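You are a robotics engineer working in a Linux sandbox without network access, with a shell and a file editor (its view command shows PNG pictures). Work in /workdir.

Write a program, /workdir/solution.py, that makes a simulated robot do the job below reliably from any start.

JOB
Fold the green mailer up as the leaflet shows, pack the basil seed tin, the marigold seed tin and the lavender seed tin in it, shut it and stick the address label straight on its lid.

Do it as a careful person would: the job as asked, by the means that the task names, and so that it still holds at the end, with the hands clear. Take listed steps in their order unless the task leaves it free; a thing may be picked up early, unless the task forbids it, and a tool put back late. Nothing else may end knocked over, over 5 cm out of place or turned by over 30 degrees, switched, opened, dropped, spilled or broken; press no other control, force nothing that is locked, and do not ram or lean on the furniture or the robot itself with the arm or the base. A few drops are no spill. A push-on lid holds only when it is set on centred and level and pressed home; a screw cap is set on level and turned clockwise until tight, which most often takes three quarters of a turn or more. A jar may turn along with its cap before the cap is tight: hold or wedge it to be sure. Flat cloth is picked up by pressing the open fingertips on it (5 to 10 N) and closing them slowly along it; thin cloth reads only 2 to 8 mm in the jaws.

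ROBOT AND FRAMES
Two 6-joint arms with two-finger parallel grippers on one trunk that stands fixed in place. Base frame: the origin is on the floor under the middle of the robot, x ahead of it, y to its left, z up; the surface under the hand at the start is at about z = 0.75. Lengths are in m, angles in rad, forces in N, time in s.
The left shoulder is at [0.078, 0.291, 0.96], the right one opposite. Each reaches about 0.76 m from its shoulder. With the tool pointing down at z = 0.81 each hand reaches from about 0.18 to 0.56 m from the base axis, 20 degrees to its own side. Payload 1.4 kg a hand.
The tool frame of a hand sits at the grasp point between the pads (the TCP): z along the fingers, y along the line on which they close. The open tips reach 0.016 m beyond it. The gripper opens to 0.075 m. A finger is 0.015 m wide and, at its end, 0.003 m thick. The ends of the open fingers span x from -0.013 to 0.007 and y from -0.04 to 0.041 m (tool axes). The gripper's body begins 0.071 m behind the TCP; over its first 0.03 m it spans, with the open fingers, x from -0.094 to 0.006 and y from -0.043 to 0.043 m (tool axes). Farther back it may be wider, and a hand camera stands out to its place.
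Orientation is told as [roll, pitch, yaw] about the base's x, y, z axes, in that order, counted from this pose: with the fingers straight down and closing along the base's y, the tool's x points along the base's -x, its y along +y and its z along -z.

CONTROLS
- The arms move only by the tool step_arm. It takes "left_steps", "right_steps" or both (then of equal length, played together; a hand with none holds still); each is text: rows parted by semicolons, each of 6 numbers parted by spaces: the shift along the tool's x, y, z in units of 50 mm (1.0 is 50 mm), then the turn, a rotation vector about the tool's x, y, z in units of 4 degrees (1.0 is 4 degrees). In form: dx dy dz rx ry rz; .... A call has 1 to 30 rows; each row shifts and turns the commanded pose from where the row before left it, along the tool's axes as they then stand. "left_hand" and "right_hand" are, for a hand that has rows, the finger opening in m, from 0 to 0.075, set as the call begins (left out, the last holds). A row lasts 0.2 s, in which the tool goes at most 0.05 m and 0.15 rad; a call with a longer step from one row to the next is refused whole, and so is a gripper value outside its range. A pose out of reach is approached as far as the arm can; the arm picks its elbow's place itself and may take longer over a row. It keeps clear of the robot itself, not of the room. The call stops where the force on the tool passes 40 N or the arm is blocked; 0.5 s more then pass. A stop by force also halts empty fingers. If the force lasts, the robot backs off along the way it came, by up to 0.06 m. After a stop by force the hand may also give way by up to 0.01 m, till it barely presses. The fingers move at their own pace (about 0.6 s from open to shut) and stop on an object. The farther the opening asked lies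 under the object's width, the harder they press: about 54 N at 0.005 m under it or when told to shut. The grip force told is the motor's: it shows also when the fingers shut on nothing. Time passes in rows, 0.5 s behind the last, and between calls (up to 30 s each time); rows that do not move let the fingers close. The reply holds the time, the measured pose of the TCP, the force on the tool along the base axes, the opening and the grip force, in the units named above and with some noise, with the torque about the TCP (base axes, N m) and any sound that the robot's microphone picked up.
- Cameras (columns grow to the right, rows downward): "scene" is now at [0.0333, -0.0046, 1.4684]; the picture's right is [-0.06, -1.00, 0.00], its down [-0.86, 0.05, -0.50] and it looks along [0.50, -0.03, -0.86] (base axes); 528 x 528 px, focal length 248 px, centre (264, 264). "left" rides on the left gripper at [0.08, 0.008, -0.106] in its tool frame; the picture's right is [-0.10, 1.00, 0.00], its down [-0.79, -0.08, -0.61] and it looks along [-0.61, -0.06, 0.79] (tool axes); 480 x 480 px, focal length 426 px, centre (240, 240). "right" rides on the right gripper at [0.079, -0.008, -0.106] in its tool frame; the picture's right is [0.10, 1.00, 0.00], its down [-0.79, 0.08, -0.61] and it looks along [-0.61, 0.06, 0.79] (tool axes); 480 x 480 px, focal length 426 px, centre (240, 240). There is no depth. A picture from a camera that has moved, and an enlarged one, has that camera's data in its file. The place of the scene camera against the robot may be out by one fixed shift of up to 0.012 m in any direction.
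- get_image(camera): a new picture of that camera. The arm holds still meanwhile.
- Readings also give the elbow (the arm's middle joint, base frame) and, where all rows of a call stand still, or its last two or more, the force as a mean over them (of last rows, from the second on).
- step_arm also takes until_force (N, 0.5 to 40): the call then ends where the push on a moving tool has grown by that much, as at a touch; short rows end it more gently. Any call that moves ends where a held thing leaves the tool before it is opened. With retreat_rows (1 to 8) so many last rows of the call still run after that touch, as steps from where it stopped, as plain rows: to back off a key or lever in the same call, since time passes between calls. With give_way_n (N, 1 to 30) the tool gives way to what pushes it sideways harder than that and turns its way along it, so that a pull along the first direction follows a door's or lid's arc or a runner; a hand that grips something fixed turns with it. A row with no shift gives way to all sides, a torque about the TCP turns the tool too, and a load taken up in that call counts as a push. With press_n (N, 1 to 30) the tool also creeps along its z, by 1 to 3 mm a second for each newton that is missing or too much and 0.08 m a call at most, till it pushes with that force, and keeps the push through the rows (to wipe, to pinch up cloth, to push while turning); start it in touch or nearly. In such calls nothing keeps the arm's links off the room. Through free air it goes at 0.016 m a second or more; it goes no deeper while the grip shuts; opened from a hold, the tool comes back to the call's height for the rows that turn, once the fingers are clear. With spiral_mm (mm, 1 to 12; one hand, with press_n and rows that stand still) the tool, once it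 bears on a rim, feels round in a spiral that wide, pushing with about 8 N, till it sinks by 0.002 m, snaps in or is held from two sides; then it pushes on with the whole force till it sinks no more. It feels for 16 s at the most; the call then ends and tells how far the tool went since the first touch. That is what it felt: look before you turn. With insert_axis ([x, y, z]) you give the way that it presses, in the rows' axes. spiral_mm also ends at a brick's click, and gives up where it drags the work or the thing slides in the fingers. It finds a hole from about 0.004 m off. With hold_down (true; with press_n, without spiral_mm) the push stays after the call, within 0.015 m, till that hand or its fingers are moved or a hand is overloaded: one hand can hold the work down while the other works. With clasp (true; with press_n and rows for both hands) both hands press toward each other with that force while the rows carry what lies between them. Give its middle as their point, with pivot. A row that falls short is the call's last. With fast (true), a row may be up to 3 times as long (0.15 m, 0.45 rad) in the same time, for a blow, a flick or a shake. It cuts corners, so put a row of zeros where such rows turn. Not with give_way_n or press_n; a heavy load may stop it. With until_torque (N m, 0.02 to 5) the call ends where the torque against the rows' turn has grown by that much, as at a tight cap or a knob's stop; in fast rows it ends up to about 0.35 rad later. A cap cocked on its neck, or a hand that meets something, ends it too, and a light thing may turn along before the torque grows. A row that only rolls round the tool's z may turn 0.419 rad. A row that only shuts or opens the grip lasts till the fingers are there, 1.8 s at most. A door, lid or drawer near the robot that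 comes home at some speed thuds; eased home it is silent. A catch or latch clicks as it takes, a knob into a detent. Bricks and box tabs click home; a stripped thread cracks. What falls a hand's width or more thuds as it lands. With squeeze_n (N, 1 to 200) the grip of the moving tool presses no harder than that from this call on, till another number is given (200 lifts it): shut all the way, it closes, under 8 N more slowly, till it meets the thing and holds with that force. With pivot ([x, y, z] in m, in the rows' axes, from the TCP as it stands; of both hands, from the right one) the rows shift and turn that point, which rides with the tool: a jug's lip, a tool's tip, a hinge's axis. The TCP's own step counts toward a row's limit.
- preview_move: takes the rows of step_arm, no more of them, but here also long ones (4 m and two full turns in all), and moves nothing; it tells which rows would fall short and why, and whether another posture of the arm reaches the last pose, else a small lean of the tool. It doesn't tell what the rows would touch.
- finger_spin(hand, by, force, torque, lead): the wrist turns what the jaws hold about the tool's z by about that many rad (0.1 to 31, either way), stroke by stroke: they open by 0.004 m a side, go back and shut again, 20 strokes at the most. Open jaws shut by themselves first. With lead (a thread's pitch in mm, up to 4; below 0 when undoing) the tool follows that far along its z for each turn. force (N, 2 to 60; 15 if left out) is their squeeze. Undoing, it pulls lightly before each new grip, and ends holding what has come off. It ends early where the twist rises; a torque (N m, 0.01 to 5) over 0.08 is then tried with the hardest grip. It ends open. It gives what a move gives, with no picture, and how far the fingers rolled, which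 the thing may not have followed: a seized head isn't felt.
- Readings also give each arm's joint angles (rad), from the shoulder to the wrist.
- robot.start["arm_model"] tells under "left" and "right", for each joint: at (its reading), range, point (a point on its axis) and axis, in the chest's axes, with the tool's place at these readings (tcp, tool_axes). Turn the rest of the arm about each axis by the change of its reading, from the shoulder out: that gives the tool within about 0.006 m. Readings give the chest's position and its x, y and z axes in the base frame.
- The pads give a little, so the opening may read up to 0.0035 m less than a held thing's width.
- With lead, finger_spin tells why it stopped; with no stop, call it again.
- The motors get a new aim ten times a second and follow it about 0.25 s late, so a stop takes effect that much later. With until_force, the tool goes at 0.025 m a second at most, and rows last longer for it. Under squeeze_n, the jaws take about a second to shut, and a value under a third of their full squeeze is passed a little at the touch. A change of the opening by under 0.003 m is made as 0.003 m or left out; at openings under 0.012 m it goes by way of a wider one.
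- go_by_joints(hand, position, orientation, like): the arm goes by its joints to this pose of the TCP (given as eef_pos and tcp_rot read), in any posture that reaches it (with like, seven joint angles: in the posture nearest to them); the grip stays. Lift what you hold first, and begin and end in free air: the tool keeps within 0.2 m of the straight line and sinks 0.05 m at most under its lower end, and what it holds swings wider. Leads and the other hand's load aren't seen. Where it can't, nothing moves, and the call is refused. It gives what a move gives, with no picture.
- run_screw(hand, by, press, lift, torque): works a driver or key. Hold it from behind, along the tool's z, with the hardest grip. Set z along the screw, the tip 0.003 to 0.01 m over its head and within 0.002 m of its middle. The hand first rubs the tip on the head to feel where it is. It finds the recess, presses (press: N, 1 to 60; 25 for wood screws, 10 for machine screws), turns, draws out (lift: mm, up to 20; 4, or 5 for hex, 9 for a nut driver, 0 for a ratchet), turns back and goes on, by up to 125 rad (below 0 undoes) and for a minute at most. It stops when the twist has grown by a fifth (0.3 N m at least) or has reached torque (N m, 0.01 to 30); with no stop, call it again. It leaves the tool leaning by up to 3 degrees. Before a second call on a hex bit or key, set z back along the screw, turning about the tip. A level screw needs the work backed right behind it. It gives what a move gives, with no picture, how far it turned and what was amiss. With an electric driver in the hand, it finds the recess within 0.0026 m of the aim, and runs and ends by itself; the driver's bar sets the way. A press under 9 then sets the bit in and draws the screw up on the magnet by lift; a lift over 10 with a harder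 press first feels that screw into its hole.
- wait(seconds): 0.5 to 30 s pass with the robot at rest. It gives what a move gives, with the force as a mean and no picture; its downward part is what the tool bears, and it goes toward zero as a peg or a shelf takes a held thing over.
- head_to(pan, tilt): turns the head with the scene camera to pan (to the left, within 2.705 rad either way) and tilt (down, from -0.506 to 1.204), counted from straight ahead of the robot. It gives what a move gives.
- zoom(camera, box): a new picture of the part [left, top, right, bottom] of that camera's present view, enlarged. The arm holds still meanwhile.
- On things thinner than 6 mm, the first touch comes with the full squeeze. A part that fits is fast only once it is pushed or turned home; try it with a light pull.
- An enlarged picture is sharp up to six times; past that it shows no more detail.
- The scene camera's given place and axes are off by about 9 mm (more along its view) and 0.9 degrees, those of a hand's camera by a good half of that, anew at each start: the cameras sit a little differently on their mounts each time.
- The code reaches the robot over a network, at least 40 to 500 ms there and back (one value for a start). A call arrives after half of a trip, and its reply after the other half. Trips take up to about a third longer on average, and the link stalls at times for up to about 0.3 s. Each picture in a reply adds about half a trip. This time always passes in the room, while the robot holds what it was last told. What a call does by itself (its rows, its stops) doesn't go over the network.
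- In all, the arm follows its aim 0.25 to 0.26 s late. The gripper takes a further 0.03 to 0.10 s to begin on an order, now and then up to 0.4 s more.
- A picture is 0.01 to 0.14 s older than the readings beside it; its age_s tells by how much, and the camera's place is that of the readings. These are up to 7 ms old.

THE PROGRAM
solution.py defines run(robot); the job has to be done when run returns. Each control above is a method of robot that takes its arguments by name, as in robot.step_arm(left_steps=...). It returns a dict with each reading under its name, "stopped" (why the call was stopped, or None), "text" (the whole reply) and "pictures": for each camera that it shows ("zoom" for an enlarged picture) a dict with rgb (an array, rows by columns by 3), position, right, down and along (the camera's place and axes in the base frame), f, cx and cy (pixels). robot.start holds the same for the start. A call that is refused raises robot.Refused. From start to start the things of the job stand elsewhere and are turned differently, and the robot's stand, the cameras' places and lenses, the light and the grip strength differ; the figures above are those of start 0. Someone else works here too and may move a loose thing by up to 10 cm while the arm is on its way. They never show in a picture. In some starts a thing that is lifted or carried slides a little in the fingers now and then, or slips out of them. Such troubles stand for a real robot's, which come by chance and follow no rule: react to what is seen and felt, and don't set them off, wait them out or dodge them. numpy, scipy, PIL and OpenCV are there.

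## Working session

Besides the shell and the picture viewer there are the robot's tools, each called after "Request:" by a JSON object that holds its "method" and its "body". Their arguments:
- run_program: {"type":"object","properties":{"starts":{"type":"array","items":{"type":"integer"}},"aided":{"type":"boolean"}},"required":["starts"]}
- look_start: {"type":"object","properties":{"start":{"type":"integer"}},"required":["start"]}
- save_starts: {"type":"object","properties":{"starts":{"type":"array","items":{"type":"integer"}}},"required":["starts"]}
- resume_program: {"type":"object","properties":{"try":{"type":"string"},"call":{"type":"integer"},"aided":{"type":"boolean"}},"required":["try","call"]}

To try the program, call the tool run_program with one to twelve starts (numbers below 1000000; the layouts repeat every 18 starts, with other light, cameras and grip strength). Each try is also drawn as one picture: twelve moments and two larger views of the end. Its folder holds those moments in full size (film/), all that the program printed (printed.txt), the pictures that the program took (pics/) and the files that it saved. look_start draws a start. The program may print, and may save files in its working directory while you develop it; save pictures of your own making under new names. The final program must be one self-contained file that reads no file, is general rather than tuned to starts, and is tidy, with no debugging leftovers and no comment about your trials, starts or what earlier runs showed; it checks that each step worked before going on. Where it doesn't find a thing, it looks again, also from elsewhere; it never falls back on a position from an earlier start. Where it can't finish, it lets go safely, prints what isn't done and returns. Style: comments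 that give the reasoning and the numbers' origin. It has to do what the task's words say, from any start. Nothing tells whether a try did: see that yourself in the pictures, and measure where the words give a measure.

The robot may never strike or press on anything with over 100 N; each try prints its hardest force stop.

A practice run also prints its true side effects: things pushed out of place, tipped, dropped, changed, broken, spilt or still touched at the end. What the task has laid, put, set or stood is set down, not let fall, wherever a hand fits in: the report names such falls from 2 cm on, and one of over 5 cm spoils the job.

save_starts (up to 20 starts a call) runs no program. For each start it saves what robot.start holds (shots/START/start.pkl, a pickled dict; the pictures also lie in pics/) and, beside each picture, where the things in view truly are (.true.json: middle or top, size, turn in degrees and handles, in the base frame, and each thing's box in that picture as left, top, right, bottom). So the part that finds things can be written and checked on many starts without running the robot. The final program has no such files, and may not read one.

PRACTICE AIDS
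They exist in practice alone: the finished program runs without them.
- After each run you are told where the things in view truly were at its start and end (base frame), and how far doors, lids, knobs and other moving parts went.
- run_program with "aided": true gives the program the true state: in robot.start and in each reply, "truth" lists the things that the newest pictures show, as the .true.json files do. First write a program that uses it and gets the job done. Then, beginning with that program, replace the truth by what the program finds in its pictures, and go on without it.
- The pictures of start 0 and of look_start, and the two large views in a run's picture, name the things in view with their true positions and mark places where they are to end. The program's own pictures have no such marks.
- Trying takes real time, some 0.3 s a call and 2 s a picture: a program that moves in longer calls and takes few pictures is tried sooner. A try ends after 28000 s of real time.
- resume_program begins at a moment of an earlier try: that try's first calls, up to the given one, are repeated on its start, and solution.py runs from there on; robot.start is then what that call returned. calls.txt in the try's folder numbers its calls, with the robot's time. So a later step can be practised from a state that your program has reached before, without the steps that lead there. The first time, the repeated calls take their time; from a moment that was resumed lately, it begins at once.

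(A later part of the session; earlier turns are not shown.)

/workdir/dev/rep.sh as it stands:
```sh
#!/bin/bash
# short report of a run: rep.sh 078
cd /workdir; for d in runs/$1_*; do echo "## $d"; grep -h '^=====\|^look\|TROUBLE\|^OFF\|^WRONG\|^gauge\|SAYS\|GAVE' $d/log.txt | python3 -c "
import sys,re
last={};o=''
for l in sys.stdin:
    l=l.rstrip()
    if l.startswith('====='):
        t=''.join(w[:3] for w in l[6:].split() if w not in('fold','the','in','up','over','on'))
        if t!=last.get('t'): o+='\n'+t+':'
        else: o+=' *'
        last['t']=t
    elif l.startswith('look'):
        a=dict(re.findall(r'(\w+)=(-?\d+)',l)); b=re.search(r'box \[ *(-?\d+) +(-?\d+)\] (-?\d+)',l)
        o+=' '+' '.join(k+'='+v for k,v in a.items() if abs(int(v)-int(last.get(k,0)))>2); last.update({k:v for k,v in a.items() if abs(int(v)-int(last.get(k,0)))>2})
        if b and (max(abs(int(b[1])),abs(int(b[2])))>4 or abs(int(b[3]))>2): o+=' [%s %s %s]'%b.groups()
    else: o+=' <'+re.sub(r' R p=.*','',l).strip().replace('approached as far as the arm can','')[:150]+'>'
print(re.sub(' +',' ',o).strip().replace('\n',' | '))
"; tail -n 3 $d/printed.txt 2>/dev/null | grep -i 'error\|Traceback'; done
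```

Request:
{"method": "run_program", "body": {"starts": [27,35,36,40], "aided": true}}

```text
start 27: the program ran to its end; ended at 2690 s after 1275 calls; force stops 0; side effects: none; picture: runs/082_start27/film.png
truly, at the start (base frame, m): green mailer middle [0.296, -0.103, 0.751], turned -72.0 degrees; basil seed tin middle [0.317, 0.255, 0.782], turned -85.0 degrees; green mailer inside top [0.3, -0.102, 0.752], turned -72.0 degrees; marigold seed tin middle [0.323, 0.179, 0.782], turned -85.0 degrees; lavender seed tin middle [0.393, 0.261, 0.782], turned -85.0 degrees; address label middle [0.373, -0.427, 0.825], turned -90.0 degrees; green mailer right outer wall middle [0.331, -0.209, 0.751], turned to -0.0 degrees (shut 90.0, open 0.0); green mailer front wall middle [0.222, -0.128, 0.751], turned to 0.0 degrees (shut 90.0, open 0.0); green mailer right front ear middle [0.256, -0.229, 0.751], turned to -0.0 degrees (shut 90.0, open 0.0); green mailer right wall top middle [0.339, -0.234, 0.751], turned to 0.0 degrees (shut 90.0, open 0.0); green mailer back wall middle [0.37, -0.078, 0.751], turned to -0.0 degrees (shut 90.0, open 0.0); green mailer right back ear middle [0.402, -0.18, 0.751], turned to 0.0 degrees (shut 90.0, open 0.0); green mailer right inner wall middle [0.348, -0.26, 0.751], turned to 0.0 degrees (shut 90.0, open 0.0); tomato seed tin middle [0.399, 0.186, 0.782], turned -85.0 degrees; seed tin tray middle [0.358, 0.22, 0.765], turned -85.0 degrees; green mailer left outer wall middle [0.261, 0.002, 0.751], turned to -0.0 degrees (shut 90.0, open 0.0)
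truly, at the end (base frame, m): green mailer middle [0.375, -0.012, 0.751], turned -60.0 degrees; basil seed tin middle [0.394, -0.003, 0.76], turned -106.0 degrees; marigold seed tin middle [0.392, -0.053, 0.76], turned -91.0 degrees; lavender seed tin middle [0.353, 0.021, 0.76], turned -119.0 degrees; address label middle [0.389, -0.031, 0.808], turned -60.0 degrees; label feeder middle [0.408, -0.427, 0.787], turned -90.0 degrees; seed tin tray middle [0.358, 0.22, 0.765], turned -85.0 degrees; label roll middle [0.525, 0.4, 0.772], turned 180.0 degrees; tomato seed tin middle [0.399, 0.186, 0.782], turned -85.0 degrees; laminating pouch middle [0.525, 0.57, 0.751], turned -92.0 degrees; grey mouse scroll wheel middle [0.317, -0.826, 0.777], turned to 0.0 degrees (shut 0.0, open 360.0); calculator middle [0.525, -0.68, 0.757], turned -90.0 degrees; green mailer right front ear middle [0.39, -0.1, 0.775], turned to 89.5 degrees (shut 90.0, open 0.0)
truly, parts that move: green mailer right outer wall turns from 90 (shut) to 0 (open) degrees: -0 at the start, -0.1 to 90.6 on the way, 89.5 at the end; green mailer front wall turns from 90 (shut) to 0 (open) degrees: 0 at the start, 0 to 148.4 on the way, 89.3 at the end; green mailer right front ear turns from 90 (shut) to 0 (open) degrees: -0 at the start, -26.4 to 151 on the way, 89.5 at the end; green mailer right wall top turns from 90 (shut) to 0 (open) degrees: 0 at the start, -1.2 to 96.1 on the way, 95.5 at the end; green mailer back wall turns from 90 (shut) to 0 (open) degrees: -0 at the start, -0 to 143.1 on the way, 90.9 at the end; green mailer right back ear turns from 90 (shut) to 0 (open) degrees: 0 at the start, -0.8 to 153.2 on the way, 89.5 at the end; green mailer right inner wall turns from 90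 (shut) to 0 (open) degrees: 0 at the start, 0 to 147.3 on the way, 84.4 at the end; green mailer left outer wall turns from 90 (shut) to 0 (open) degrees: -0 at the start, -0.1 to 90.6 on the way, 89.5 at the end
While trying to fold up the back wall: the jaws did not get hold of the lid
GAVE UP could not shut the lid

start 35: the program ran to its end; ended at 2196 s after 1072 calls; force stops 0; side effects: none; picture: runs/082_start35/film.png
truly, at the start (base frame, m): green mailer middle [0.482, -0.14, 0.751], turned -115.0 degrees; basil seed tin middle [0.507, 0.204, 0.782], turned -86.0 degrees; green mailer inside top [0.486, -0.142, 0.752], turned -115.0 degrees; marigold seed tin middle [0.512, 0.128, 0.782], turned -86.0 degrees; lavender seed tin middle [0.583, 0.21, 0.782], turned -86.0 degrees; address label middle [0.574, -0.47, 0.825], turned -90.0 degrees; green mailer right front ear middle [0.367, -0.204, 0.751], turned to -0.0 degrees (shut 90.0, open 0.0); green mailer front wall middle [0.412, -0.107, 0.751], turned to 0.0 degrees (shut 90.0, open 0.0); green mailer right outer wall middle [0.435, -0.241, 0.751], turned to -0.0 degrees (shut 90.0, open 0.0); green mailer right wall top middle [0.423, -0.265, 0.751], turned to 0.0 degrees (shut 90.0, open 0.0); green mailer right inner wall middle [0.412, -0.29, 0.751], turned to 0.0 degrees (shut 90.0, open 0.0); green mailer left front ear middle [0.459, -0.011, 0.751], turned to -0.0 degrees (shut 90.0, open 0.0); green mailer right back ear middle [0.506, -0.27, 0.751], turned to 0.0 degrees (shut 90.0, open 0.0); green mailer back wall middle [0.553, -0.174, 0.751], turned to -0.0 degrees (shut 90.0, open 0.0); green mailer left outer wall middle [0.53, -0.04, 0.751], turned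 to -0.0 degrees (shut 90.0, open 0.0); green mailer left wall top middle [0.542, -0.015, 0.751], turned to 0.0 degrees (shut 90.0, open 0.0)
truly, at the end (base frame, m): green mailer middle [0.403, -0.139, 0.751], turned -97.0 degrees; basil seed tin middle [0.507, 0.204, 0.782], turned -86.0 degrees; green mailer inside top [0.407, -0.14, 0.752], turned -97.0 degrees; marigold seed tin middle [0.512, 0.128, 0.782], turned -86.0 degrees; lavender seed tin middle [0.583, 0.21, 0.782], turned -86.0 degrees; address label middle [0.574, -0.47, 0.825], turned -90.0 degrees; green mailer right wall top middle [0.393, -0.222, 0.801], turned to 85.6 degrees (shut 90.0, open 0.0); green mailer right outer wall middle [0.393, -0.224, 0.776], turned to 89.4 degrees (shut 90.0, open 0.0); green mailer right inner wall middle [0.394, -0.219, 0.777], turned to 93.5 degrees (shut 90.0, open 0.0); green mailer right lid wing middle [0.485, -0.246, 0.84], turned to 0.2 degrees (shut 90.0, open 0.0); green mailer front wall middle [0.35, -0.133, 0.776], turned to 88.1 degrees (shut 90.0, open 0.0); label feeder middle [0.61, -0.47, 0.787], turned -90.0 degrees
truly, parts that move: green mailer right front ear turns from 90 (shut) to 0 (open) degrees: -0 at the start, -14.4 to 153.2 on the way, 89.4 at the end; green mailer front wall turns from 90 (shut) to 0 (open) degrees: 0 at the start, 0 to 144.7 on the way, 88.1 at the end; green mailer right outer wall turns from 90 (shut) to 0 (open) degrees: -0 at the start, -0 to 90.9 on the way, 89.4 at the end; green mailer right wall top turns from 90 (shut) to 0 (open) degrees: 0 at the start, -1.3 to 88.8 on the way, 85.6 at the end; green mailer right inner wall turns from 90 (shut) to 0 (open) degrees: 0 at the start, 0 to 153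 on the way, 93.5 at the end; green mailer left front ear turns from 90 (shut) to 0 (open) degrees: -0 at the start, -14.4 to 149.9 on the way, 88.9 at the end; green mailer right back ear turns from 90 (shut) to 0 (open) degrees: 0 at the start, -14.8 to 154 on the way, 89.4 at the end; green mailer back wall turns from 90 (shut) to 0 (open) degrees: -0 at the start, -0 to 144.8 on the way, 87.8 at the end
While trying to roll over the right side wall: a move was stopped: stopped in row 5 (right hand): the arm was blocked (hand on something outside); the commanded pose is now the measured one
While trying to crease the left inner wall: the edge of a flap could not be pried up
While trying to crease the left inner wall: the edge of a flap could not be pried up
While trying to crease the left inner wall: the edge of a flap could not be pried up
While trying to crease the left inner wall: the edge of a flap could not be pried up
GAVE UP could not crease the left inner wall

start 36: the program ran to its end; ended at 1833 s after 951 calls; force stops 0; side effects: none; picture: runs/082_start36/film.png
truly, at the start (base frame, m): green mailer middle [0.395, -0.069, 0.751], turned -108.0 degrees; basil seed tin middle [0.405, 0.325, 0.782], turned -89.0 degrees; green mailer inside top [0.399, -0.07, 0.752], turned -108.0 degrees; marigold seed tin middle [0.407, 0.249, 0.782], turned -89.0 degrees; lavender seed tin middle [0.481, 0.327, 0.782], turned -89.0 degrees; address label middle [0.474, -0.37, 0.825], turned -90.0 degrees; label feeder middle [0.51, -0.37, 0.787], turned -90.0 degrees; green mailer right inner wall middle [0.344, -0.226, 0.751], turned to 0.0 degrees (shut 90.0, open 0.0); green mailer right wall top middle [0.352, -0.2, 0.751],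 turned to 0.0 degrees (shut 90.0, open 0.0); green mailer right outer wall middle [0.361, -0.174, 0.751], turned to -0.0 degrees (shut 90.0, open 0.0); seed tin tray middle [0.444, 0.288, 0.765], turned -89.0 degrees; green mailer right back ear middle [0.435, -0.194, 0.751], turned to 0.0 degrees (shut 90.0, open 0.0); green mailer right front ear middle [0.289, -0.146, 0.751], turned to -0.0 degrees (shut 90.0, open 0.0); tomato seed tin middle [0.483, 0.251, 0.782], turned -89.0 degrees; green mailer right lid wing middle [0.515, -0.209, 0.751], turned to 0.0 degrees (shut 90.0, open 0.0); grey mouse middle [0.4, -0.8, 0.769], turned 145.0 degrees
truly, at the end (base frame, m): green mailer middle [0.344, -0.043, 0.751], turned -114.0 degrees; basil seed tin middle [0.405, 0.325, 0.782], turned -89.0 degrees; green mailer inside top [0.348, -0.045, 0.752], turned -114.0 degrees; marigold seed tin middle [0.407, 0.249, 0.782], turned -89.0 degrees; lavender seed tin middle [0.481, 0.327, 0.782], turned -89.0 degrees; address label middle [0.474, -0.37, 0.825], turned -90.0 degrees; seed tin tray middle [0.444, 0.288, 0.765], turned -89.0 degrees; label feeder middle [0.51, -0.37, 0.787], turned -90.0 degrees; tomato seed tin middle [0.483, 0.251, 0.782], turned -89.0 degrees; green mailer right lid wing middle [0.384, -0.145, 0.853], turned to 94.7 degrees (shut 90.0, open 0.0); green mailer right wall top middle [0.31, -0.119, 0.801], turned to 95.3 degrees (shut 90.0, open 0.0); green mailer right outer wall middle [0.309, -0.122, 0.776], turned to 89.5 degrees (shut 90.0, open 0.0); calculator zero key middle [0.566, -0.594, 0.766], slid to -0.0 (shut 0.0, open 0.002); grey mouse middle [0.4, -0.8, 0.769], turned 145.0 degrees; green mailer right inner wall middle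 [0.311, -0.117, 0.776], turned to 84.5 degrees (shut 90.0, open 0.0); calculator point key middle [0.566, -0.618, 0.766], slid to -0.0 (shut 0.0, open 0.002)
truly, parts that move: green mailer right inner wall turns from 90 (shut) to 0 (open) degrees: 0 at the start, 0 to 147.7 on the way, 84.5 at the end; green mailer right wall top turns from 90 (shut) to 0 (open) degrees: 0 at the start, -1.4 to 95.9 on the way, 95.3 at the end; green mailer right outer wall turns from 90 (shut) to 0 (open) degrees: -0 at the start, -0 to 90.6 on the way, 89.5 at the end; green mailer right back ear turns from 90 (shut) to 0 (open) degrees: 0 at the start, -17.9 to 152.9 on the way, 89.5 at the end; green mailer right front ear turns from 90 (shut) to 0 (open) degrees: -0 at the start, -27.1 to 149.2 on the way, 89.5 at the end; green mailer right lid wing turns from 90 (shut) to 0 (open) degrees: 0 at the start, 0 to 158.3 on the way, 94.7 at the end; calculator zero key slides from 0 (shut) to 2 (open) mm: -0 at the start, -0 to -0 on the way, -0 at the end; green mailer left outer wall turns from 90 (shut) to 0 (open) degrees: -0 at the start, -0.1 to 90.6 on the way, 89.5 at the end
While trying to pack the basil tin: the tin has been moved
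While trying to pack the basil tin: the tin has been moved
While trying to pack the basil tin: the tin has been moved
While trying to pack the basil tin: the tin has been moved
GAVE UP could not pack the basil tin

start 40: the program ran to its end; ended at 1297 s after 637 calls; force stops 0; side effects: none; picture: runs/082_start40/film.png
truly, at the start (base frame, m): green mailer middle [0.336, -0.229, 0.751], turned -111.0 degrees; basil seed tin middle [0.356, 0.179, 0.782], turned -90.0 degrees; green mailer inside top [0.339, -0.23, 0.752], turned -111.0 degrees; marigold seed tin middle [0.356, 0.103, 0.782], turned -90.0 degrees; lavender seed tin middle [0.432, 0.18, 0.782], turned -90.0 degrees; address label middle [0.424, -0.52, 0.825], turned -90.0 degrees; green mailer right outer wall middle [0.296, -0.332, 0.751], turned to -0.0 degrees (shut 90.0, open 0.0); green mailer right wall top middle [0.286, -0.358, 0.751], turned to 0.0 degrees (shut 90.0, open 0.0); green mailer right back ear middle [0.369, -0.356, 0.751], turned to 0.0 degrees (shut 90.0, open 0.0); green mailer right front ear middle [0.226, -0.3, 0.751], turned to -0.0 degrees (shut 90.0, open 0.0); green mailer right inner wall middle [0.276, -0.383, 0.751], turned to 0.0 degrees (shut 90.0, open 0.0); green mailer back wall middle [0.409, -0.257, 0.751], turned to -0.0 degrees (shut 90.0, open 0.0); green mailer front wall middle [0.263, -0.201, 0.751], turned to 0.0 degrees (shut 90.0, open 0.0); green mailer right lid wing middle [0.448, -0.375, 0.751], turned to 0.0 degrees (shut 90.0, open 0.0); green mailer lid middle [0.481, -0.285, 0.751], turned to -0.0 degrees (shut 90.0, open 0.0); green mailer left outer wall middle [0.376, -0.125, 0.751], turned to -0.0 degrees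 (shut 90.0, open 0.0)
truly, at the end (base frame, m): green mailer middle [0.409, -0.079, 0.751], turned -176.0 degrees; basil seed tin middle [0.356, 0.179, 0.782], turned -90.0 degrees; green mailer inside top [0.41, -0.083, 0.752], turned -176.0 degrees; marigold seed tin middle [0.356, 0.103, 0.782], turned -90.0 degrees; lavender seed tin middle [0.432, 0.18, 0.782], turned -90.0 degrees; address label middle [0.424, -0.52, 0.825], turned -90.0 degrees; green mailer right lid wing middle [0.325, -0.23, 0.79], turned to 0.3 degrees (shut 90.0, open 0.0); green mailer tuck flap middle [0.425, -0.294, 0.799], turned to 5.8 degrees (shut 90.0, open 0.0); label feeder middle [0.46, -0.52, 0.787], turned -90.0 degrees; green mailer lid middle [0.42, -0.22, 0.79], turned to -37.9 degrees (shut 90.0, open 0.0); green mailer right back ear middle [0.329, -0.14, 0.784], turned to 86.3 degrees (shut 90.0, open 0.0); green mailer back wall middle [0.415, -0.15, 0.768], turned to 43.2 degrees (shut 90.0, open 0.0); green mailer left lid wing middle [0.516, -0.215, 0.79], turned to 0.1 degrees (shut 90.0, open 0.0); green mailer right inner wall middle [0.245, -0.091, 0.752], turned to -0.0 degrees (shut 90.0, open 0.0); green mailer right wall top middle [0.272, -0.089, 0.752], turned to 0.1 degrees (shut 90.0, open 0.0); laminating pouch middle [0.575, 0.47, 0.751], turned -92.0 degrees
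truly, parts that move: green mailer right outer wall turns from 90 (shut) to 0 (open) degrees: -0 at the start, -0 to 1 on the way, 0.6 at the end; green mailer right wall top turns from 90 (shut) to 0 (open) degrees: 0 at the start, 0 to 0.2 on the way, 0.1 at the end; green mailer right back ear turns from 90 (shut) to 0 (open) degrees: 0 at the start, -13 to 152.6 on the way, 86.3 at the end; green mailer right front ear turns from 90 (shut) to 0 (open) degrees: -0 at the start, -22.4 to 152.8 on the way, 80.1 at the end; green mailer right inner wall turns from 90 (shut) to 0 (open) degrees: 0 at the start, 0 to 0 on the way, -0 at the end; green mailer back wall turns from 90 (shut) to 0 (open) degrees: -0 at the start, -0 to 144 on the way, 43.2 at the end; green mailer front wall turns from 90 (shut) to 0 (open) degrees: 0 at the start, 0 to 147 on the way, 75.9 at the end; green mailer right lid wing turns from 90 (shut) to 0 (open) degrees: 0 at the start, 0 to 0.4 on the way, 0.3 at the end
While trying to fold up the back wall: the jaws did not get hold of the lid
While trying to fold up the back wall: the jaws did not get hold of the lid
While trying to fold up the back wall: the jaws did not get hold of the lid
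GAVE UP could not fold up the back wall
```

```bash
cd /workdir; dev/rep.sh 082
```

```text
## runs/082_start27
frowal: * * front=88 Rfe=-12 Lfe=-12 | bacwal: <OFF [-1. 2. -0.] tuck 0(+49)> * <TROUBLE the jaws did not get hold of the lid> front=84 <OFF [-1. -0. -0.] Lfe -12(+17)> * back=78 lid=-36 tuck=7 <OFF [ 1. 0. -1.] Rfe -12(+12) Lfe -12(+16)> | rigfroear: * front=80 Rfe=90 | rigbacear: * back=70 Rbe=91 | leffroear: * Lfe=90 | lefbacear: * Lbe=89 | creriginnwal: * Ri=88 | rolrigsidwal: <SAYS 620 heard: click, click> front=89 back=87 lid=-43 Ro=89 Rt=87 Ri=92 | crelefinnwal: * Li=88 | rollefsidwal: <SAYS 758 heard: click, click> Lo=89 Lt=87 Li=92 <OFF [ 1. 1. -1.] Rw 0(+15)> | lefwin: <OFF [-0. 0. -1.] Rw 0(+16) Lw 0(+16)> * back=91 lid=-16 Lw=86 *  | rigwin: Rt=95 Ri=85 Rw=81 <OFF [-0. 1. -0.] Lw 88(+8)> * Rw=96 | tuc: lid=-45 tuck=83 Lt=96 Li=84 | pacbastin: *  | pacmartin:  | paclavtin: <OFF [ 0. 1. -0.] lid -45(+7) Lw 88(+3)> | shulid: * lid=91 tuck=89 <OFF [ 1. 0. -0.] lid 91(-16)> * lid=81 tuck=97 *  | stilab: lid=91 tuck=89 <OFF [ 2. -0. -0.] lid 91(-15)> | shulid: lid=83 tuck=96 <OFF [ 2. 1. -0.] lid 83(-8)> <GAVE UP could not shut the lid>
## runs/082_start35
frowal: front=86 | bacwal: * back=80 lid=-36 tuck=7 | rigfroear: * front=79 Rfe=91 | rigbacear: * back=71 Rbe=87 | leffroear: * Lfe=89 | lefbacear: * * * * back=66 Lbe=91 | creriginnwal: * Ri=91 | rolrigsidwal: <SAYS 596 stopped in row 3 (right hand): the held thing left the tool; the commanded pose is now the measured one> <SAYS 628 heard: click, click> <SAYS 628 stopped in row 5 (right hand): the arm was blocked (hand on something outside); the commanded pose is now the measured one> <TROUBLE a move was stopped: stopped in row 5 (right hand): the arm was blocked (hand on something outside); the commanded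 pose is now the measured one> front=87 back=87 lid=-43 Ro=89 Rt=86 | crelefinnwal: * <SAYS 672 the left forearm leant on something, up to 4 N> <SAYS 673 the left forearm leant on something, up to 4 N> <TROUBLE the edge of a flap could not be pried up> * <TROUBLE the edge of a flap could not be pried up> * <TROUBLE the edge of a flap could not be pried up> * <TROUBLE the edge of a flap could not be pried up> Ri=94 Li=4 <GAVE UP could not crease the left inner wall>
## runs/082_start36
frowal: front=89 Rfe=-12 Lfe=-12 | bacwal: * back=80 lid=-37 tuck=5 Rbe=-6 | rigfroear: front=86 Lbe=-6 * front=79 Rfe=88 | rigbacear: back=70 Rbe=91 | leffroear: * Lfe=90 | lefbacear: * Lbe=90 | creriginnwal: * Ri=88 | rolrigsidwal: <SAYS 481 stopped in row 3 (right hand): the held thing left the tool; the commanded pose is now the measured one> <SAYS 513 heard: click, click> front=89 back=87 lid=-44 Ro=89 Rt=87 Ri=92 | crelefinnwal: Li=88 | rollefsidwal: <SAYS 613 stopped in row 3 (left hand): the held thing left the tool; the commanded pose is now the measured one> <SAYS 644 heard: click, click> Lo=89 Lt=86 Li=93 <OFF [ 0. 1. -0.] Lw 0(+12)> | lefwin: back=91 lid=-18 tuck=9 Lt=95 Li=85 Lw=79 * Lw=87 * lid=-15 Lw=96 <OFF [-1. 1. -0.] Lw 96(+7)> | rigwin: Rt=95 Ri=85 Rw=78 * Rw=95 | tuc: * lid=-44 tuck=82 | pacbastin: <TROUBLE the tin has been moved> * <TROUBLE the tin has been moved> * <TROUBLE the tin has been moved> * <TROUBLE the tin has been moved> <GAVE UP could not pack the basil tin>
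## runs/082_start40
frowal: * * <SAYS 116 stopped in row 3 (right hand): the held thing left the tool; the commanded pose is now the measured one> front=88 Rfe=-10 Lfe=-10 | bacwal: front=85 * back=79 lid=-36 tuck=6 | rigfroear: * front=80 Rfe=91 | rigbacear: back=69 Rbe=86 | leffroear: * Lfe=88 | lefbacear: * * * * back=42 Lbe=82 | bacwal: * <TROUBLE the jaws did not get hold of the lid> Rfe=83 * <TROUBLE the jaws did not get hold of the lid> front=76 * <TROUBLE the jaws did not get hold of the lid> Rfe=80 <GAVE UP could not fold up the back wall>
```

View /workdir/runs/082_start27/film.png

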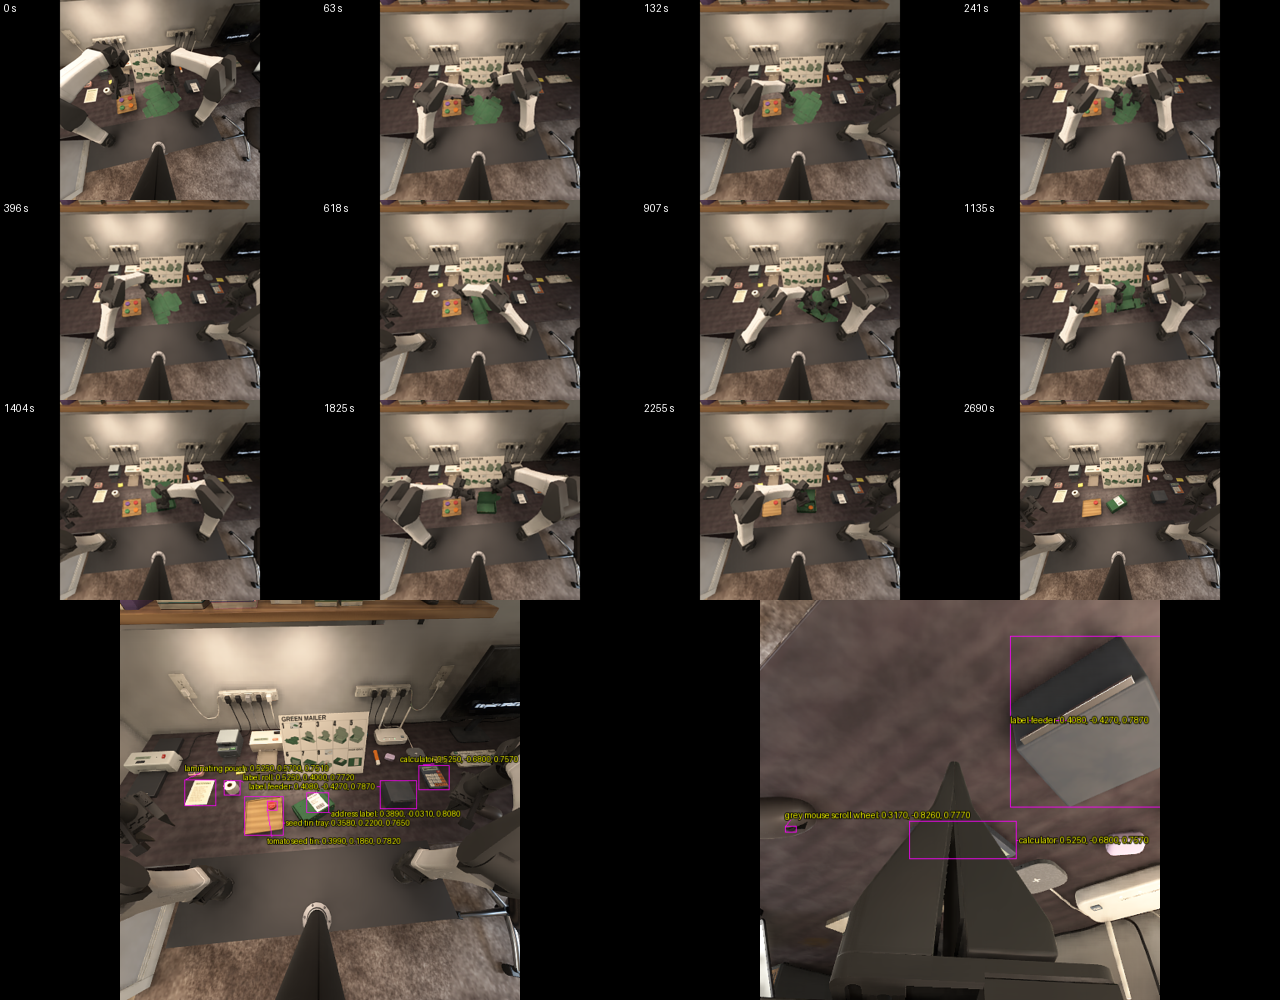

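```bash
cd /workdir; awk '/===== shut the lid/{p=1} p' runs/082_start27/log.txt | grep -v SAVED | cut -c1-210 | sed 's/  */ /g' | head -120; for s in 27 35 36 40; do ls -l --time-style=full-iso runs/082_start$s/ | awk '{print $7,$9}' | sort | sed -n '2p;$p'; done
```

```text
===== shut the lid
way 1.00 (40, 1, 20)
place [341. -95. -7.] 0.00 [382. -12. 30.] 1.00
glance 0 | | box [ 0 -1] 0 tilt 0
pinched R p=[-38 -54 28] lag=[ 3 -1 -2] rot=0 F=[-1 0 0] w=1.5 | | box [ 0 -1] 0 tilt 0
slid R p=[-34 -53 27] lag=[-1 -1 -1] rot=0 F=[ 1 -1 3] w=1.5 | | box [ 1 -1] 1 tilt 0
 [m4 #5]
seen [383. -14. 30.] front=89 back=89 lid=-47 tuck=88 Rfe=90 Rbe=90 Ro=90 Rt=90 Ri=90 Rw=94 Lfe=90 Lbe=90 Lo=90 Lt=90 Li=90 Lw=90
look | front=89 back=89 lid=-45 tuck=83 Rfe=90 Rbe=90 Ro=90 Rt=95 Ri=85 Rw=96 Lfe=90 Lbe=90 Lo=90 Lt=96 Li=84 Lw=88 | box [-1 -1] 0 tilt 0
===== shut the lid
way 1.00 (40, 1, 20)
place [383. -14. 30.] 0.88
glance 0 | | box [-1 -1] 0 tilt 0
[ 53 62 -10] L p=[ -5 -21 120] lag=[ 1 -1 0] rot=0 F=[-2 0 -1] w=61.7 | lid=33 | box [-1 -1] 0 tilt 0
[ 52 52 -10] L p=[ -4 -17 120] lag=[ 0 -1 -2] rot=1 F=[-2 -1 0] w=51.9 | | box [-1 -1] 0 tilt 0
[50. 42. -8.] L p=[ -4 -17 117] lag=[-1 1 -2] rot=1 F=[3 2 0] w=42.0 | lid=37 tuck=85 | box [-1 -1] 0 tilt 0
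[50. 37. 0.] L p=[ -4 -18 112] lag=[0 4 0] rot=1 F=[2 0 1] w=35.5 | lid=40 tuck=97 | box [-1 -1] 0 tilt 0
[50. 31. 7.] L p=[ -4 -14 111] lag=[ 0 3 -1] rot=1 F=[ 3 -1 2] w=31.5 | tuck=110 | box [-1 -1] 0 tilt 0
[50. 27. 13.] L p=[ -5 -9 110] lag=[ 0 1 -1] rot=0 F=[ 3 -1 2] w=24.8 | tuck=126 | box [-1 -1] 0 tilt 0
 [m4 #6]
wedge L p=[ -5 -9 110] lag=[ 0 1 -1] rot=0 F=[ 3 -1 2] w=24.8 R p=[ 75 -38 47] lag=[-1 -1 3] rot=0 F=[-2 0 16] w=0.0 | | box [-1 -1] 0 tilt 0
[42. 27. 21.] L p=[ -4 -15 104] lag=[ 0 -1 -4] rot=0 F=[0 0 3] w=25.0 | lid=43 | box [-1 -1] 0 tilt 0
[34. 27. 29.] L p=[ -4 -22 92] lag=[ 0 0 -3] rot=0 F=[-1 -1 3] w=25.0 | lid=53 | box [-1 -1] 0 tilt 0
[26. 27. 37.] L p=[ -4 -28 80] lag=[ 0 2 -1] rot=1 F=[-3 0 1] w=25.0 | lid=63 | box [-1 -1] 0 tilt 0
[19. 27. 44.] L p=[ -4 -31 69] lag=[0 1 0] rot=1 F=[-2 0 2] w=25.0 | lid=70 | box [-2 1] 0 tilt 0
 [m4 #7]
in L p=[ -4 -31 69] lag=[0 1 0] rot=1 F=[-2 0 2] w=25.0 | | box [-2 1] 0 tilt 0
[19. 35. 33.] L p=[ -4 -30 71] lag=[ 0 -4 -3] rot=1 F=[1 0 0] w=35.1 | lid=68 tuck=106 | box [-2 2] 0 tilt 0
[18 42 18] L p=[ -4 -40 71] lag=[0 0 0] rot=0 F=[ 2 0 -1] w=42.2 | lid=70 tuck=102 | box [-2 0] 1 tilt 0
[15 52 6] L p=[ -6 -46 70] lag=[1 0 1] rot=0 F=[ 1 1 -1] w=52.3 | lid=74 | box [-3 -3] 1 tilt 0
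[ 8 60 0] L p=[ -4 -49 68] lag=[ 0 -3 -3] rot=1 F=[-2 0 1] w=60.3 | lid=76 tuck=100 | box [-3 -3] 1 tilt 0
[ 0 60 0] L p=[ -4 -53 57] lag=[-1 0 -3] rot=0 F=[0 0 2] w=60.3 | lid=84 tuck=95 | box [-3 -3] 1 tilt 0
pressed L p=[-11 -53 46] lag=[7 0 8] rot=2 F=[ 1 -1 12] w=60.1 | lid=91 tuck=90 | box [-6 -4] 0 tilt 0
 [m4 #8]
seen [378. -12. 31.] front=89 back=89 lid=75 tuck=105 Rfe=90 Rbe=90 Ro=90 Rt=90 Ri=90 Rw=80 Lfe=90 Lbe=90 Lo=90 Lt=90 Li=90 Lw=91
look | front=89 back=91 lid=91 tuck=89 Rfe=90 Rbe=90 Ro=90 Rt=95 Ri=84 Rw=96 Lfe=90 Lbe=90 Lo=90 Lt=95 Li=84 Lw=88 | box [-1 0] 0 tilt 0
OFF [ 1. 0. -0.] lid 91(-16)
===== shut the lid
way 1.00 (40, 1, 20)
place [378. -12. 31.] 0.98
glance 0 | | box [-1 0] 0 tilt 0
[ 53 62 -10] L p=[ -6 -21 121] lag=[ 2 -1 -1] rot=0 F=[-2 -1 0] w=62.2 | | box [-1 0] 0 tilt 0
[ 52 52 -10] L p=[ -7 -18 119] lag=[ 2 0 -1] rot=0 F=[-2 -1 0] w=53.1 | | box [-1 0] 0 tilt 0
[50. 42. -8.] L p=[ -5 -16 117] lag=[ 0 0 -2] rot=0 F=[2 1 0] w=43.3 | | box [-1 0] 0 tilt 0
[50. 37. 0.] L p=[ -6 -14 109] lag=[1 1 3] rot=1 F=[4 0 0] w=36.1 | | box [-1 0] 0 tilt 0
[50. 31. 7.] L p=[ -6 -12 110] lag=[1 2 0] rot=0 F=[2 1 0] w=32.1 | | box [-1 0] 0 tilt 0
[50. 27. 13.] L p=[ -4 -9 109] lag=[0 1 0] rot=0 F=[2 1 1] w=26.2 | | box [-1 0] 0 tilt 0
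 [m4 #9]
wedge L p=[ -4 -9 109] lag=[0 1 0] rot=0 F=[2 1 1] w=26.2 R p=[ 75 -38 47] lag=[-1 -1 3] rot=0 F=[-1 1 17] w=0.0 | | box [-1 0] 0 tilt 0
[42. 27. 21.] L p=[ -4 -17 102] lag=[ 0 1 -2] rot=1 F=[0 0 1] w=26.2 | | box [-1 0] 0 tilt 0
[34. 27. 29.] L p=[ -6 -20 89] lag=[ 1 -2 0] rot=0 F=[0 1 1] w=26.2 | | box [-1 0] 0 tilt 0
[26. 27. 37.] L p=[ -5 -27 78] lag=[0 1 0] rot=1 F=[-2 0 0] w=26.2 | | box [-1 0] 0 tilt 0
[19. 27. 44.] L p=[ -6 -30 69] lag=[1 1 0] rot=1 F=[-2 1 1] w=26.2 | | box [-1 0] 0 tilt 0
 [m4 #10]
in L p=[ -6 -30 69] lag=[1 1 0] rot=1 F=[-2 1 1] w=26.2 | | box [-1 0] 0 tilt 0
[19. 35. 33.] L p=[ -6 -32 69] lag=[ 1 -3 0] rot=1 F=[ 3 0 -1] w=35.3 | | box [-1 0] 0 tilt 0
[18 42 18] L p=[ -5 -38 72] lag=[ 0 -1 -1] rot=0 F=[2 0 0] w=42.2 | | box [-1 0] 0 tilt 0
[15 52 6] L p=[ -6 -46 70] lag=[2 0 2] rot=0 F=[ 1 -1 -2] w=52.3 | | box [-1 0] 0 tilt 0
[ 8 60 0] L p=[ -4 -52 68] lag=[-1 0 -3] rot=1 F=[-3 -2 1] w=60.3 | | box [-1 0] 0 tilt 0
[ 0 60 0] L p=[ -5 -55 56] lag=[ 1 2 -2] rot=0 F=[ 0 -1 1] w=60.3 | | box [-1 0] 0 tilt 0
pressed L p=[-11 -56 46] lag=[7 3 8] rot=2 F=[ 1 -1 12] w=60.1 | tuck=88 | box [-1 0] 0 tilt 0
 [m4 #11]
seen [378. -12. 31.] front=89 back=89 lid=76 tuck=105 Rfe=90 Rbe=90 Ro=90 Rt=90 Ri=90 Rw=67 Lfe=90 Lbe=90 Lo=90 Lt=90 Li=90 Lw=98
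look | front=89 back=91 lid=81 tuck=97 Rfe=90 Rbe=90 Ro=90 Rt=96 Ri=84 Rw=96 Lfe=90 Lbe=90 Lo=90 Lt=95 Li=84 Lw=88 | box [-1 0] 0 tilt 0
===== shut the lid
way 1.00 (40, 1, 20)
place [378. -12. 31.] 0.98
glance 0 | | box [-1 0] 0 tilt 0
[ 53 62 -10] L p=[ -6 -20 123] lag=[ 2 -2 -3] rot=0 F=[-2 -2 0] w=62.2 | lid=91 tuck=89 | box [-2 -1] 0 tilt 0
[ 52 52 -10] L p=[ -4 -19 120] lag=[ 0 1 -1] rot=0 F=[-2 -1 0] w=52.3 | | box [-2 -1] 0 tilt 0
[50. 42. -8.] L p=[ -6 -17 114] lag=[1 1 1] rot=1 F=[2 0 0] w=42.2 | | box [-2 -1] 0 tilt 0
[50. 37. 0.] L p=[ -5 -13 112] lag=[ 0 -1 1] rot=0 F=[3 1 0] w=36.1 | | box [-2 -1] 0 tilt 0
[50. 31. 7.] L p=[ -5 -12 110] lag=[0 1 0] rot=0 F=[2 1 0] w=32.1 | | box [-2 -1] 0 tilt 0
[50. 27. 13.] L p=[ -4 -8 110] lag=[0 0 0] rot=0 F=[ 3 1 -1] w=26.2 | | box [-2 -1] 0 tilt 0
 [m4 #12]
wedge L p=[ -4 -8 110] lag=[0 0 0] rot=0 F=[ 3 1 -1] w=26.2 R p=[ 73 -38 47] lag=[1 0 3] rot=0 F=[ 0 2 18] w=0.0 | | box [-2 -1] 0 tilt 0
[42. 27. 21.] L p=[ -4 -18 103] lag=[ 0 2 -3] rot=0 F=[-1 1 1] w=26.2 | lid=81 tuck=97 | box [-2 -1] 0 tilt 0
[34. 27. 29.] L p=[ -4 -22 90] lag=[0 0 0] rot=0 F=[0 0 1] w=26.2 | | box [-2 -1] 0 tilt 0
[26. 27. 37.] L p=[ -7 -26 78] lag=[ 2 -1 1] rot=0 F=[-2 1 0] w=26.2 | | box [-2 -1] 0 tilt 0
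[19. 27. 44.] L p=[ -4 -28 70] lag=[-1 -1 -1] rot=1 F=[-2 2 0] w=26.2 | lid=85 tuck=94 | box [-2 -1] 0 tilt 0
 [m5 #1]
in L p=[ -4 -28 70] lag=[-1 -1 -1] rot=1 F=[-2 2 0] w=26.2 | | box [-2 -1] 0 tilt 0
[19. 35. 33.] L p=[ -5 -31 70] lag=[ 1 -4 -1] rot=1 F=[ 2 -1 0] w=35.3 | | box [-2 -1] 0 tilt 0
[18 42 18] L p=[ -6 -41 70] lag=[1 2 1] rot=0 F=[3 0 0] w=42.2 | | box [-2 -2] 1 tilt 0
[15 52 6] L p=[ -6 -48 71] lag=[1 1 1] rot=0 F=[ 0 -1 -1] w=52.3 | | box [-2 -2] 1 tilt 0
[ 8 60 0] L p=[ -5 -51 67] lag=[ 1 -1 -2] rot=0 F=[-2 -1 0] w=60.3 | | box [-2 -2] 1 tilt 0
[ 0 60 0] L p=[ -3 -54 57] lag=[-1 1 -3] rot=0 F=[0 1 2] w=60.3 | | box [-2 -2] 1 tilt 0
pressed L p=[-11 -54 46] lag=[6 1 8] rot=2 F=[ 2 -1 12] w=60.1 | lid=91 tuck=88 | box [-4 -1] 0 tilt 0
 [m5 #2]
seen [376. -11. 31.] front=89 back=89 lid=88 tuck=111 Rfe=90 Rbe=90 Ro=90 Rt=90 Ri=90 Rw=68 Lfe=90 Lbe=90 Lo=90 Lt=90 Li=90 Lw=94
look | front=89 back=91 lid=81 tuck=97 Rfe=90 Rbe=90 Ro=90 Rt=96 Ri=84 Rw=96 Lfe=90 Lbe=90 Lo=90 Lt=95 Li=84 Lw=88 | box [-2 -1] 0 tilt 0
===== stick on the label
way 1.00 (40, 1, 20)
place [376. -11. 31.] 0.95
way 1.00 (40, 1, 20)
 [m5 #3]
 label [ 357. -210. 75.] yaw -30 tilt 0 [0.824, 0.826]
label pinched R p=[ 338 -237 86] lag=[-2 -4 -9] rot=3 F=[ 0 -3 6] w=0.2 | | box [-2 -1] 0 tilt 0
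 [m5 #4]
 label [ 332. -248. 163.] yaw -31 tilt 47 [0.879, 0.947]
 [m5 #5]
 [m5 #6]
above R p=[ 17 -5 157] lag=[3 0 3] rot=1 F=[1 0 0] w=0.2 | | box [-2 -1] 0 tilt 0
 label [ 22. 20. 130.] yaw -1 tilt 48 [0.845, 0.915]
glance 0 | | box [-2 -1] 0 tilt 0
 [m5 #7]
 [m5 #8]
close R p=[ 21 -6 124] lag=[-2 0 0] rot=0 F=[ 0 0 -1] w=0.2 | | box [-2 -1] 0 tilt 0
 label [24. 19. 97.] yaw -1 tilt 47 [0.813, 0.882]
 [m5 #9]
 [m5 #10]
laid R p=[ 20 -29 66] lag=[ 0 -1 -2] rot=0 F=[0 1 2] w=0.2 | lid=88 tuck=92 | box [-2 -1] 0 tilt 0
 label [24. 7. 63.] yaw -1 tilt 1 [0.802, 0.825]
 [m5 #11]
 [m5 #12]
drawn R p=[ 33 -96 101] lag=[ 1 -3 -2] rot=1 F=[ 1 2 -1] w=14.3 | lid=91 tuck=89 | box [-2 -2] 0 tilt 0
 label [23. 2. 52.] yaw 0 tilt 1 [0.798, 0.806]
 [m6 #1]
seen [374. -11. 30.] front=89 back=89 lid=76 tuck=105 Rfe=90 Rbe=90 Ro=90 Rt=90 Ri=90 Rw=68 Lfe=90 Lbe=90 Lo=90 Lt=90 Li=90 Lw=95
look | front=89 back=91 lid=91 tuck=89 Rfe=90 Rbe=90 Ro=90 Rt=96 Ri=84 Rw=96 Lfe=90 Lbe=90 Lo=90 Lt=95 Li=84 Lw=88 | box [-2 0] 0 tilt 0
00:00:00.000000000 calls.txt
23:40:50.091979680 film
00:00:00.000000000 calls.txt
23:27:16.895949959 film
00:00:00.000000000 calls.txt
23:20:36.767935334 film
00:00:00.000000000 calls.txt
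23:02:56.967896600 film
```

```bash
cd /workdir && ls && wc src/* dev/*.py dev/*.sh && cat dev/z1.py && cat dev/mk.sh
```

```text
__pycache__
dev
pics
runs
shots
solution.py
src
src_ctx5
src_ctx6
start0
view
   316   1942  13746 src/a_geo.py
   453   3024  23781 src/b_motion.py
   323   2251  17938 src/c_sight.py
   176   1135   8808 src/c_things.py
   235   1845  12027 src/d_moves.py
   175    993   9365 src/e_eyes.py
   694   3895  34531 src/e_job.py
   122    589   9480 dev/aid.py
    60    307   4437 dev/aid_old.py
     6     17    310 dev/c1.py
    31    125   1950 dev/c2.py
     7     21    452 dev/c3.py
    36    174   2629 dev/c4.py
    11     64    751 dev/c5.py
    25     82   1445 dev/c6.py
    75    276   4659 dev/chk.py
    27     87   1461 dev/e1.py
    17     46   1026 dev/e2.py
    20     62   1219 dev/e3.py
    22     53   1105 dev/e4.py
    24     77   1704 dev/e5.py
    22     60   1376 dev/e6.py
    31     89   1752 dev/e7.py
    23     73   1428 dev/e8.py
    13     47    817 dev/e9.py
    14     76    932 dev/ed.py
    38    123   2107 dev/errfit.py
    57    185   4148 dev/flat.py
    82    264   4490 dev/geo.py
    49    137   2235 dev/kin.py
    11     34   1030 dev/lab.py
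    26     95   1828 dev/lib.py
    64    264   3572 dev/mock.py
    16     42    671 dev/mont.py
   134    515   7474 dev/mot.py
    43    179   3138 dev/off.py
     1      1     15 dev/opt.py
    44    147   2361 dev/p1.py
    19     56   1079 dev/p2.py
    30    137   2013 dev/plan.py
    17     38    714 dev/rect.py
    34     98   1813 dev/shape.py
    29    217   2548 dev/trk.py
     8     46   1127 dev/v1.py
     9     47   1064 dev/v2.py
    28     93   1882 dev/x0.py
    88    318   6872 dev/x0_old.py
    30     92   1932 dev/x1.py
    11     30    747 dev/x2.py
    10     39    745 dev/x3.py
    24     60   2096 dev/x4.py
    17     58   1159 dev/x5.py
    20     52   1377 dev/x6.py
    20     59   1396 dev/x7.py
    20     64   1310 dev/x8.py
    10     24    645 dev/y1.py
     7     30    408 dev/y2.py
     4      8    103 dev/z1.py
     5     14    131 dev/z2.py
     2     19    196 dev/mk.sh
    19    114   1106 dev/rep.sh
    20     84    833 dev/res.sh
     3     54    382 dev/seg.sh
  4007  21247 225876 total
def run(robot):
    try: j=quick(robot,Job)
    except IndexError: j=dev_survey(robot)
    dev_work(j)
#!/bin/bash
cd /workdir; cat src/a_geo.py src/b_motion.py src/c_sight.py src/c_things.py src/d_moves.py src/e_eyes.py src/e_job.py dev/aid.py "$@" > solution.py; python3 -m py_compile solution.py
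```

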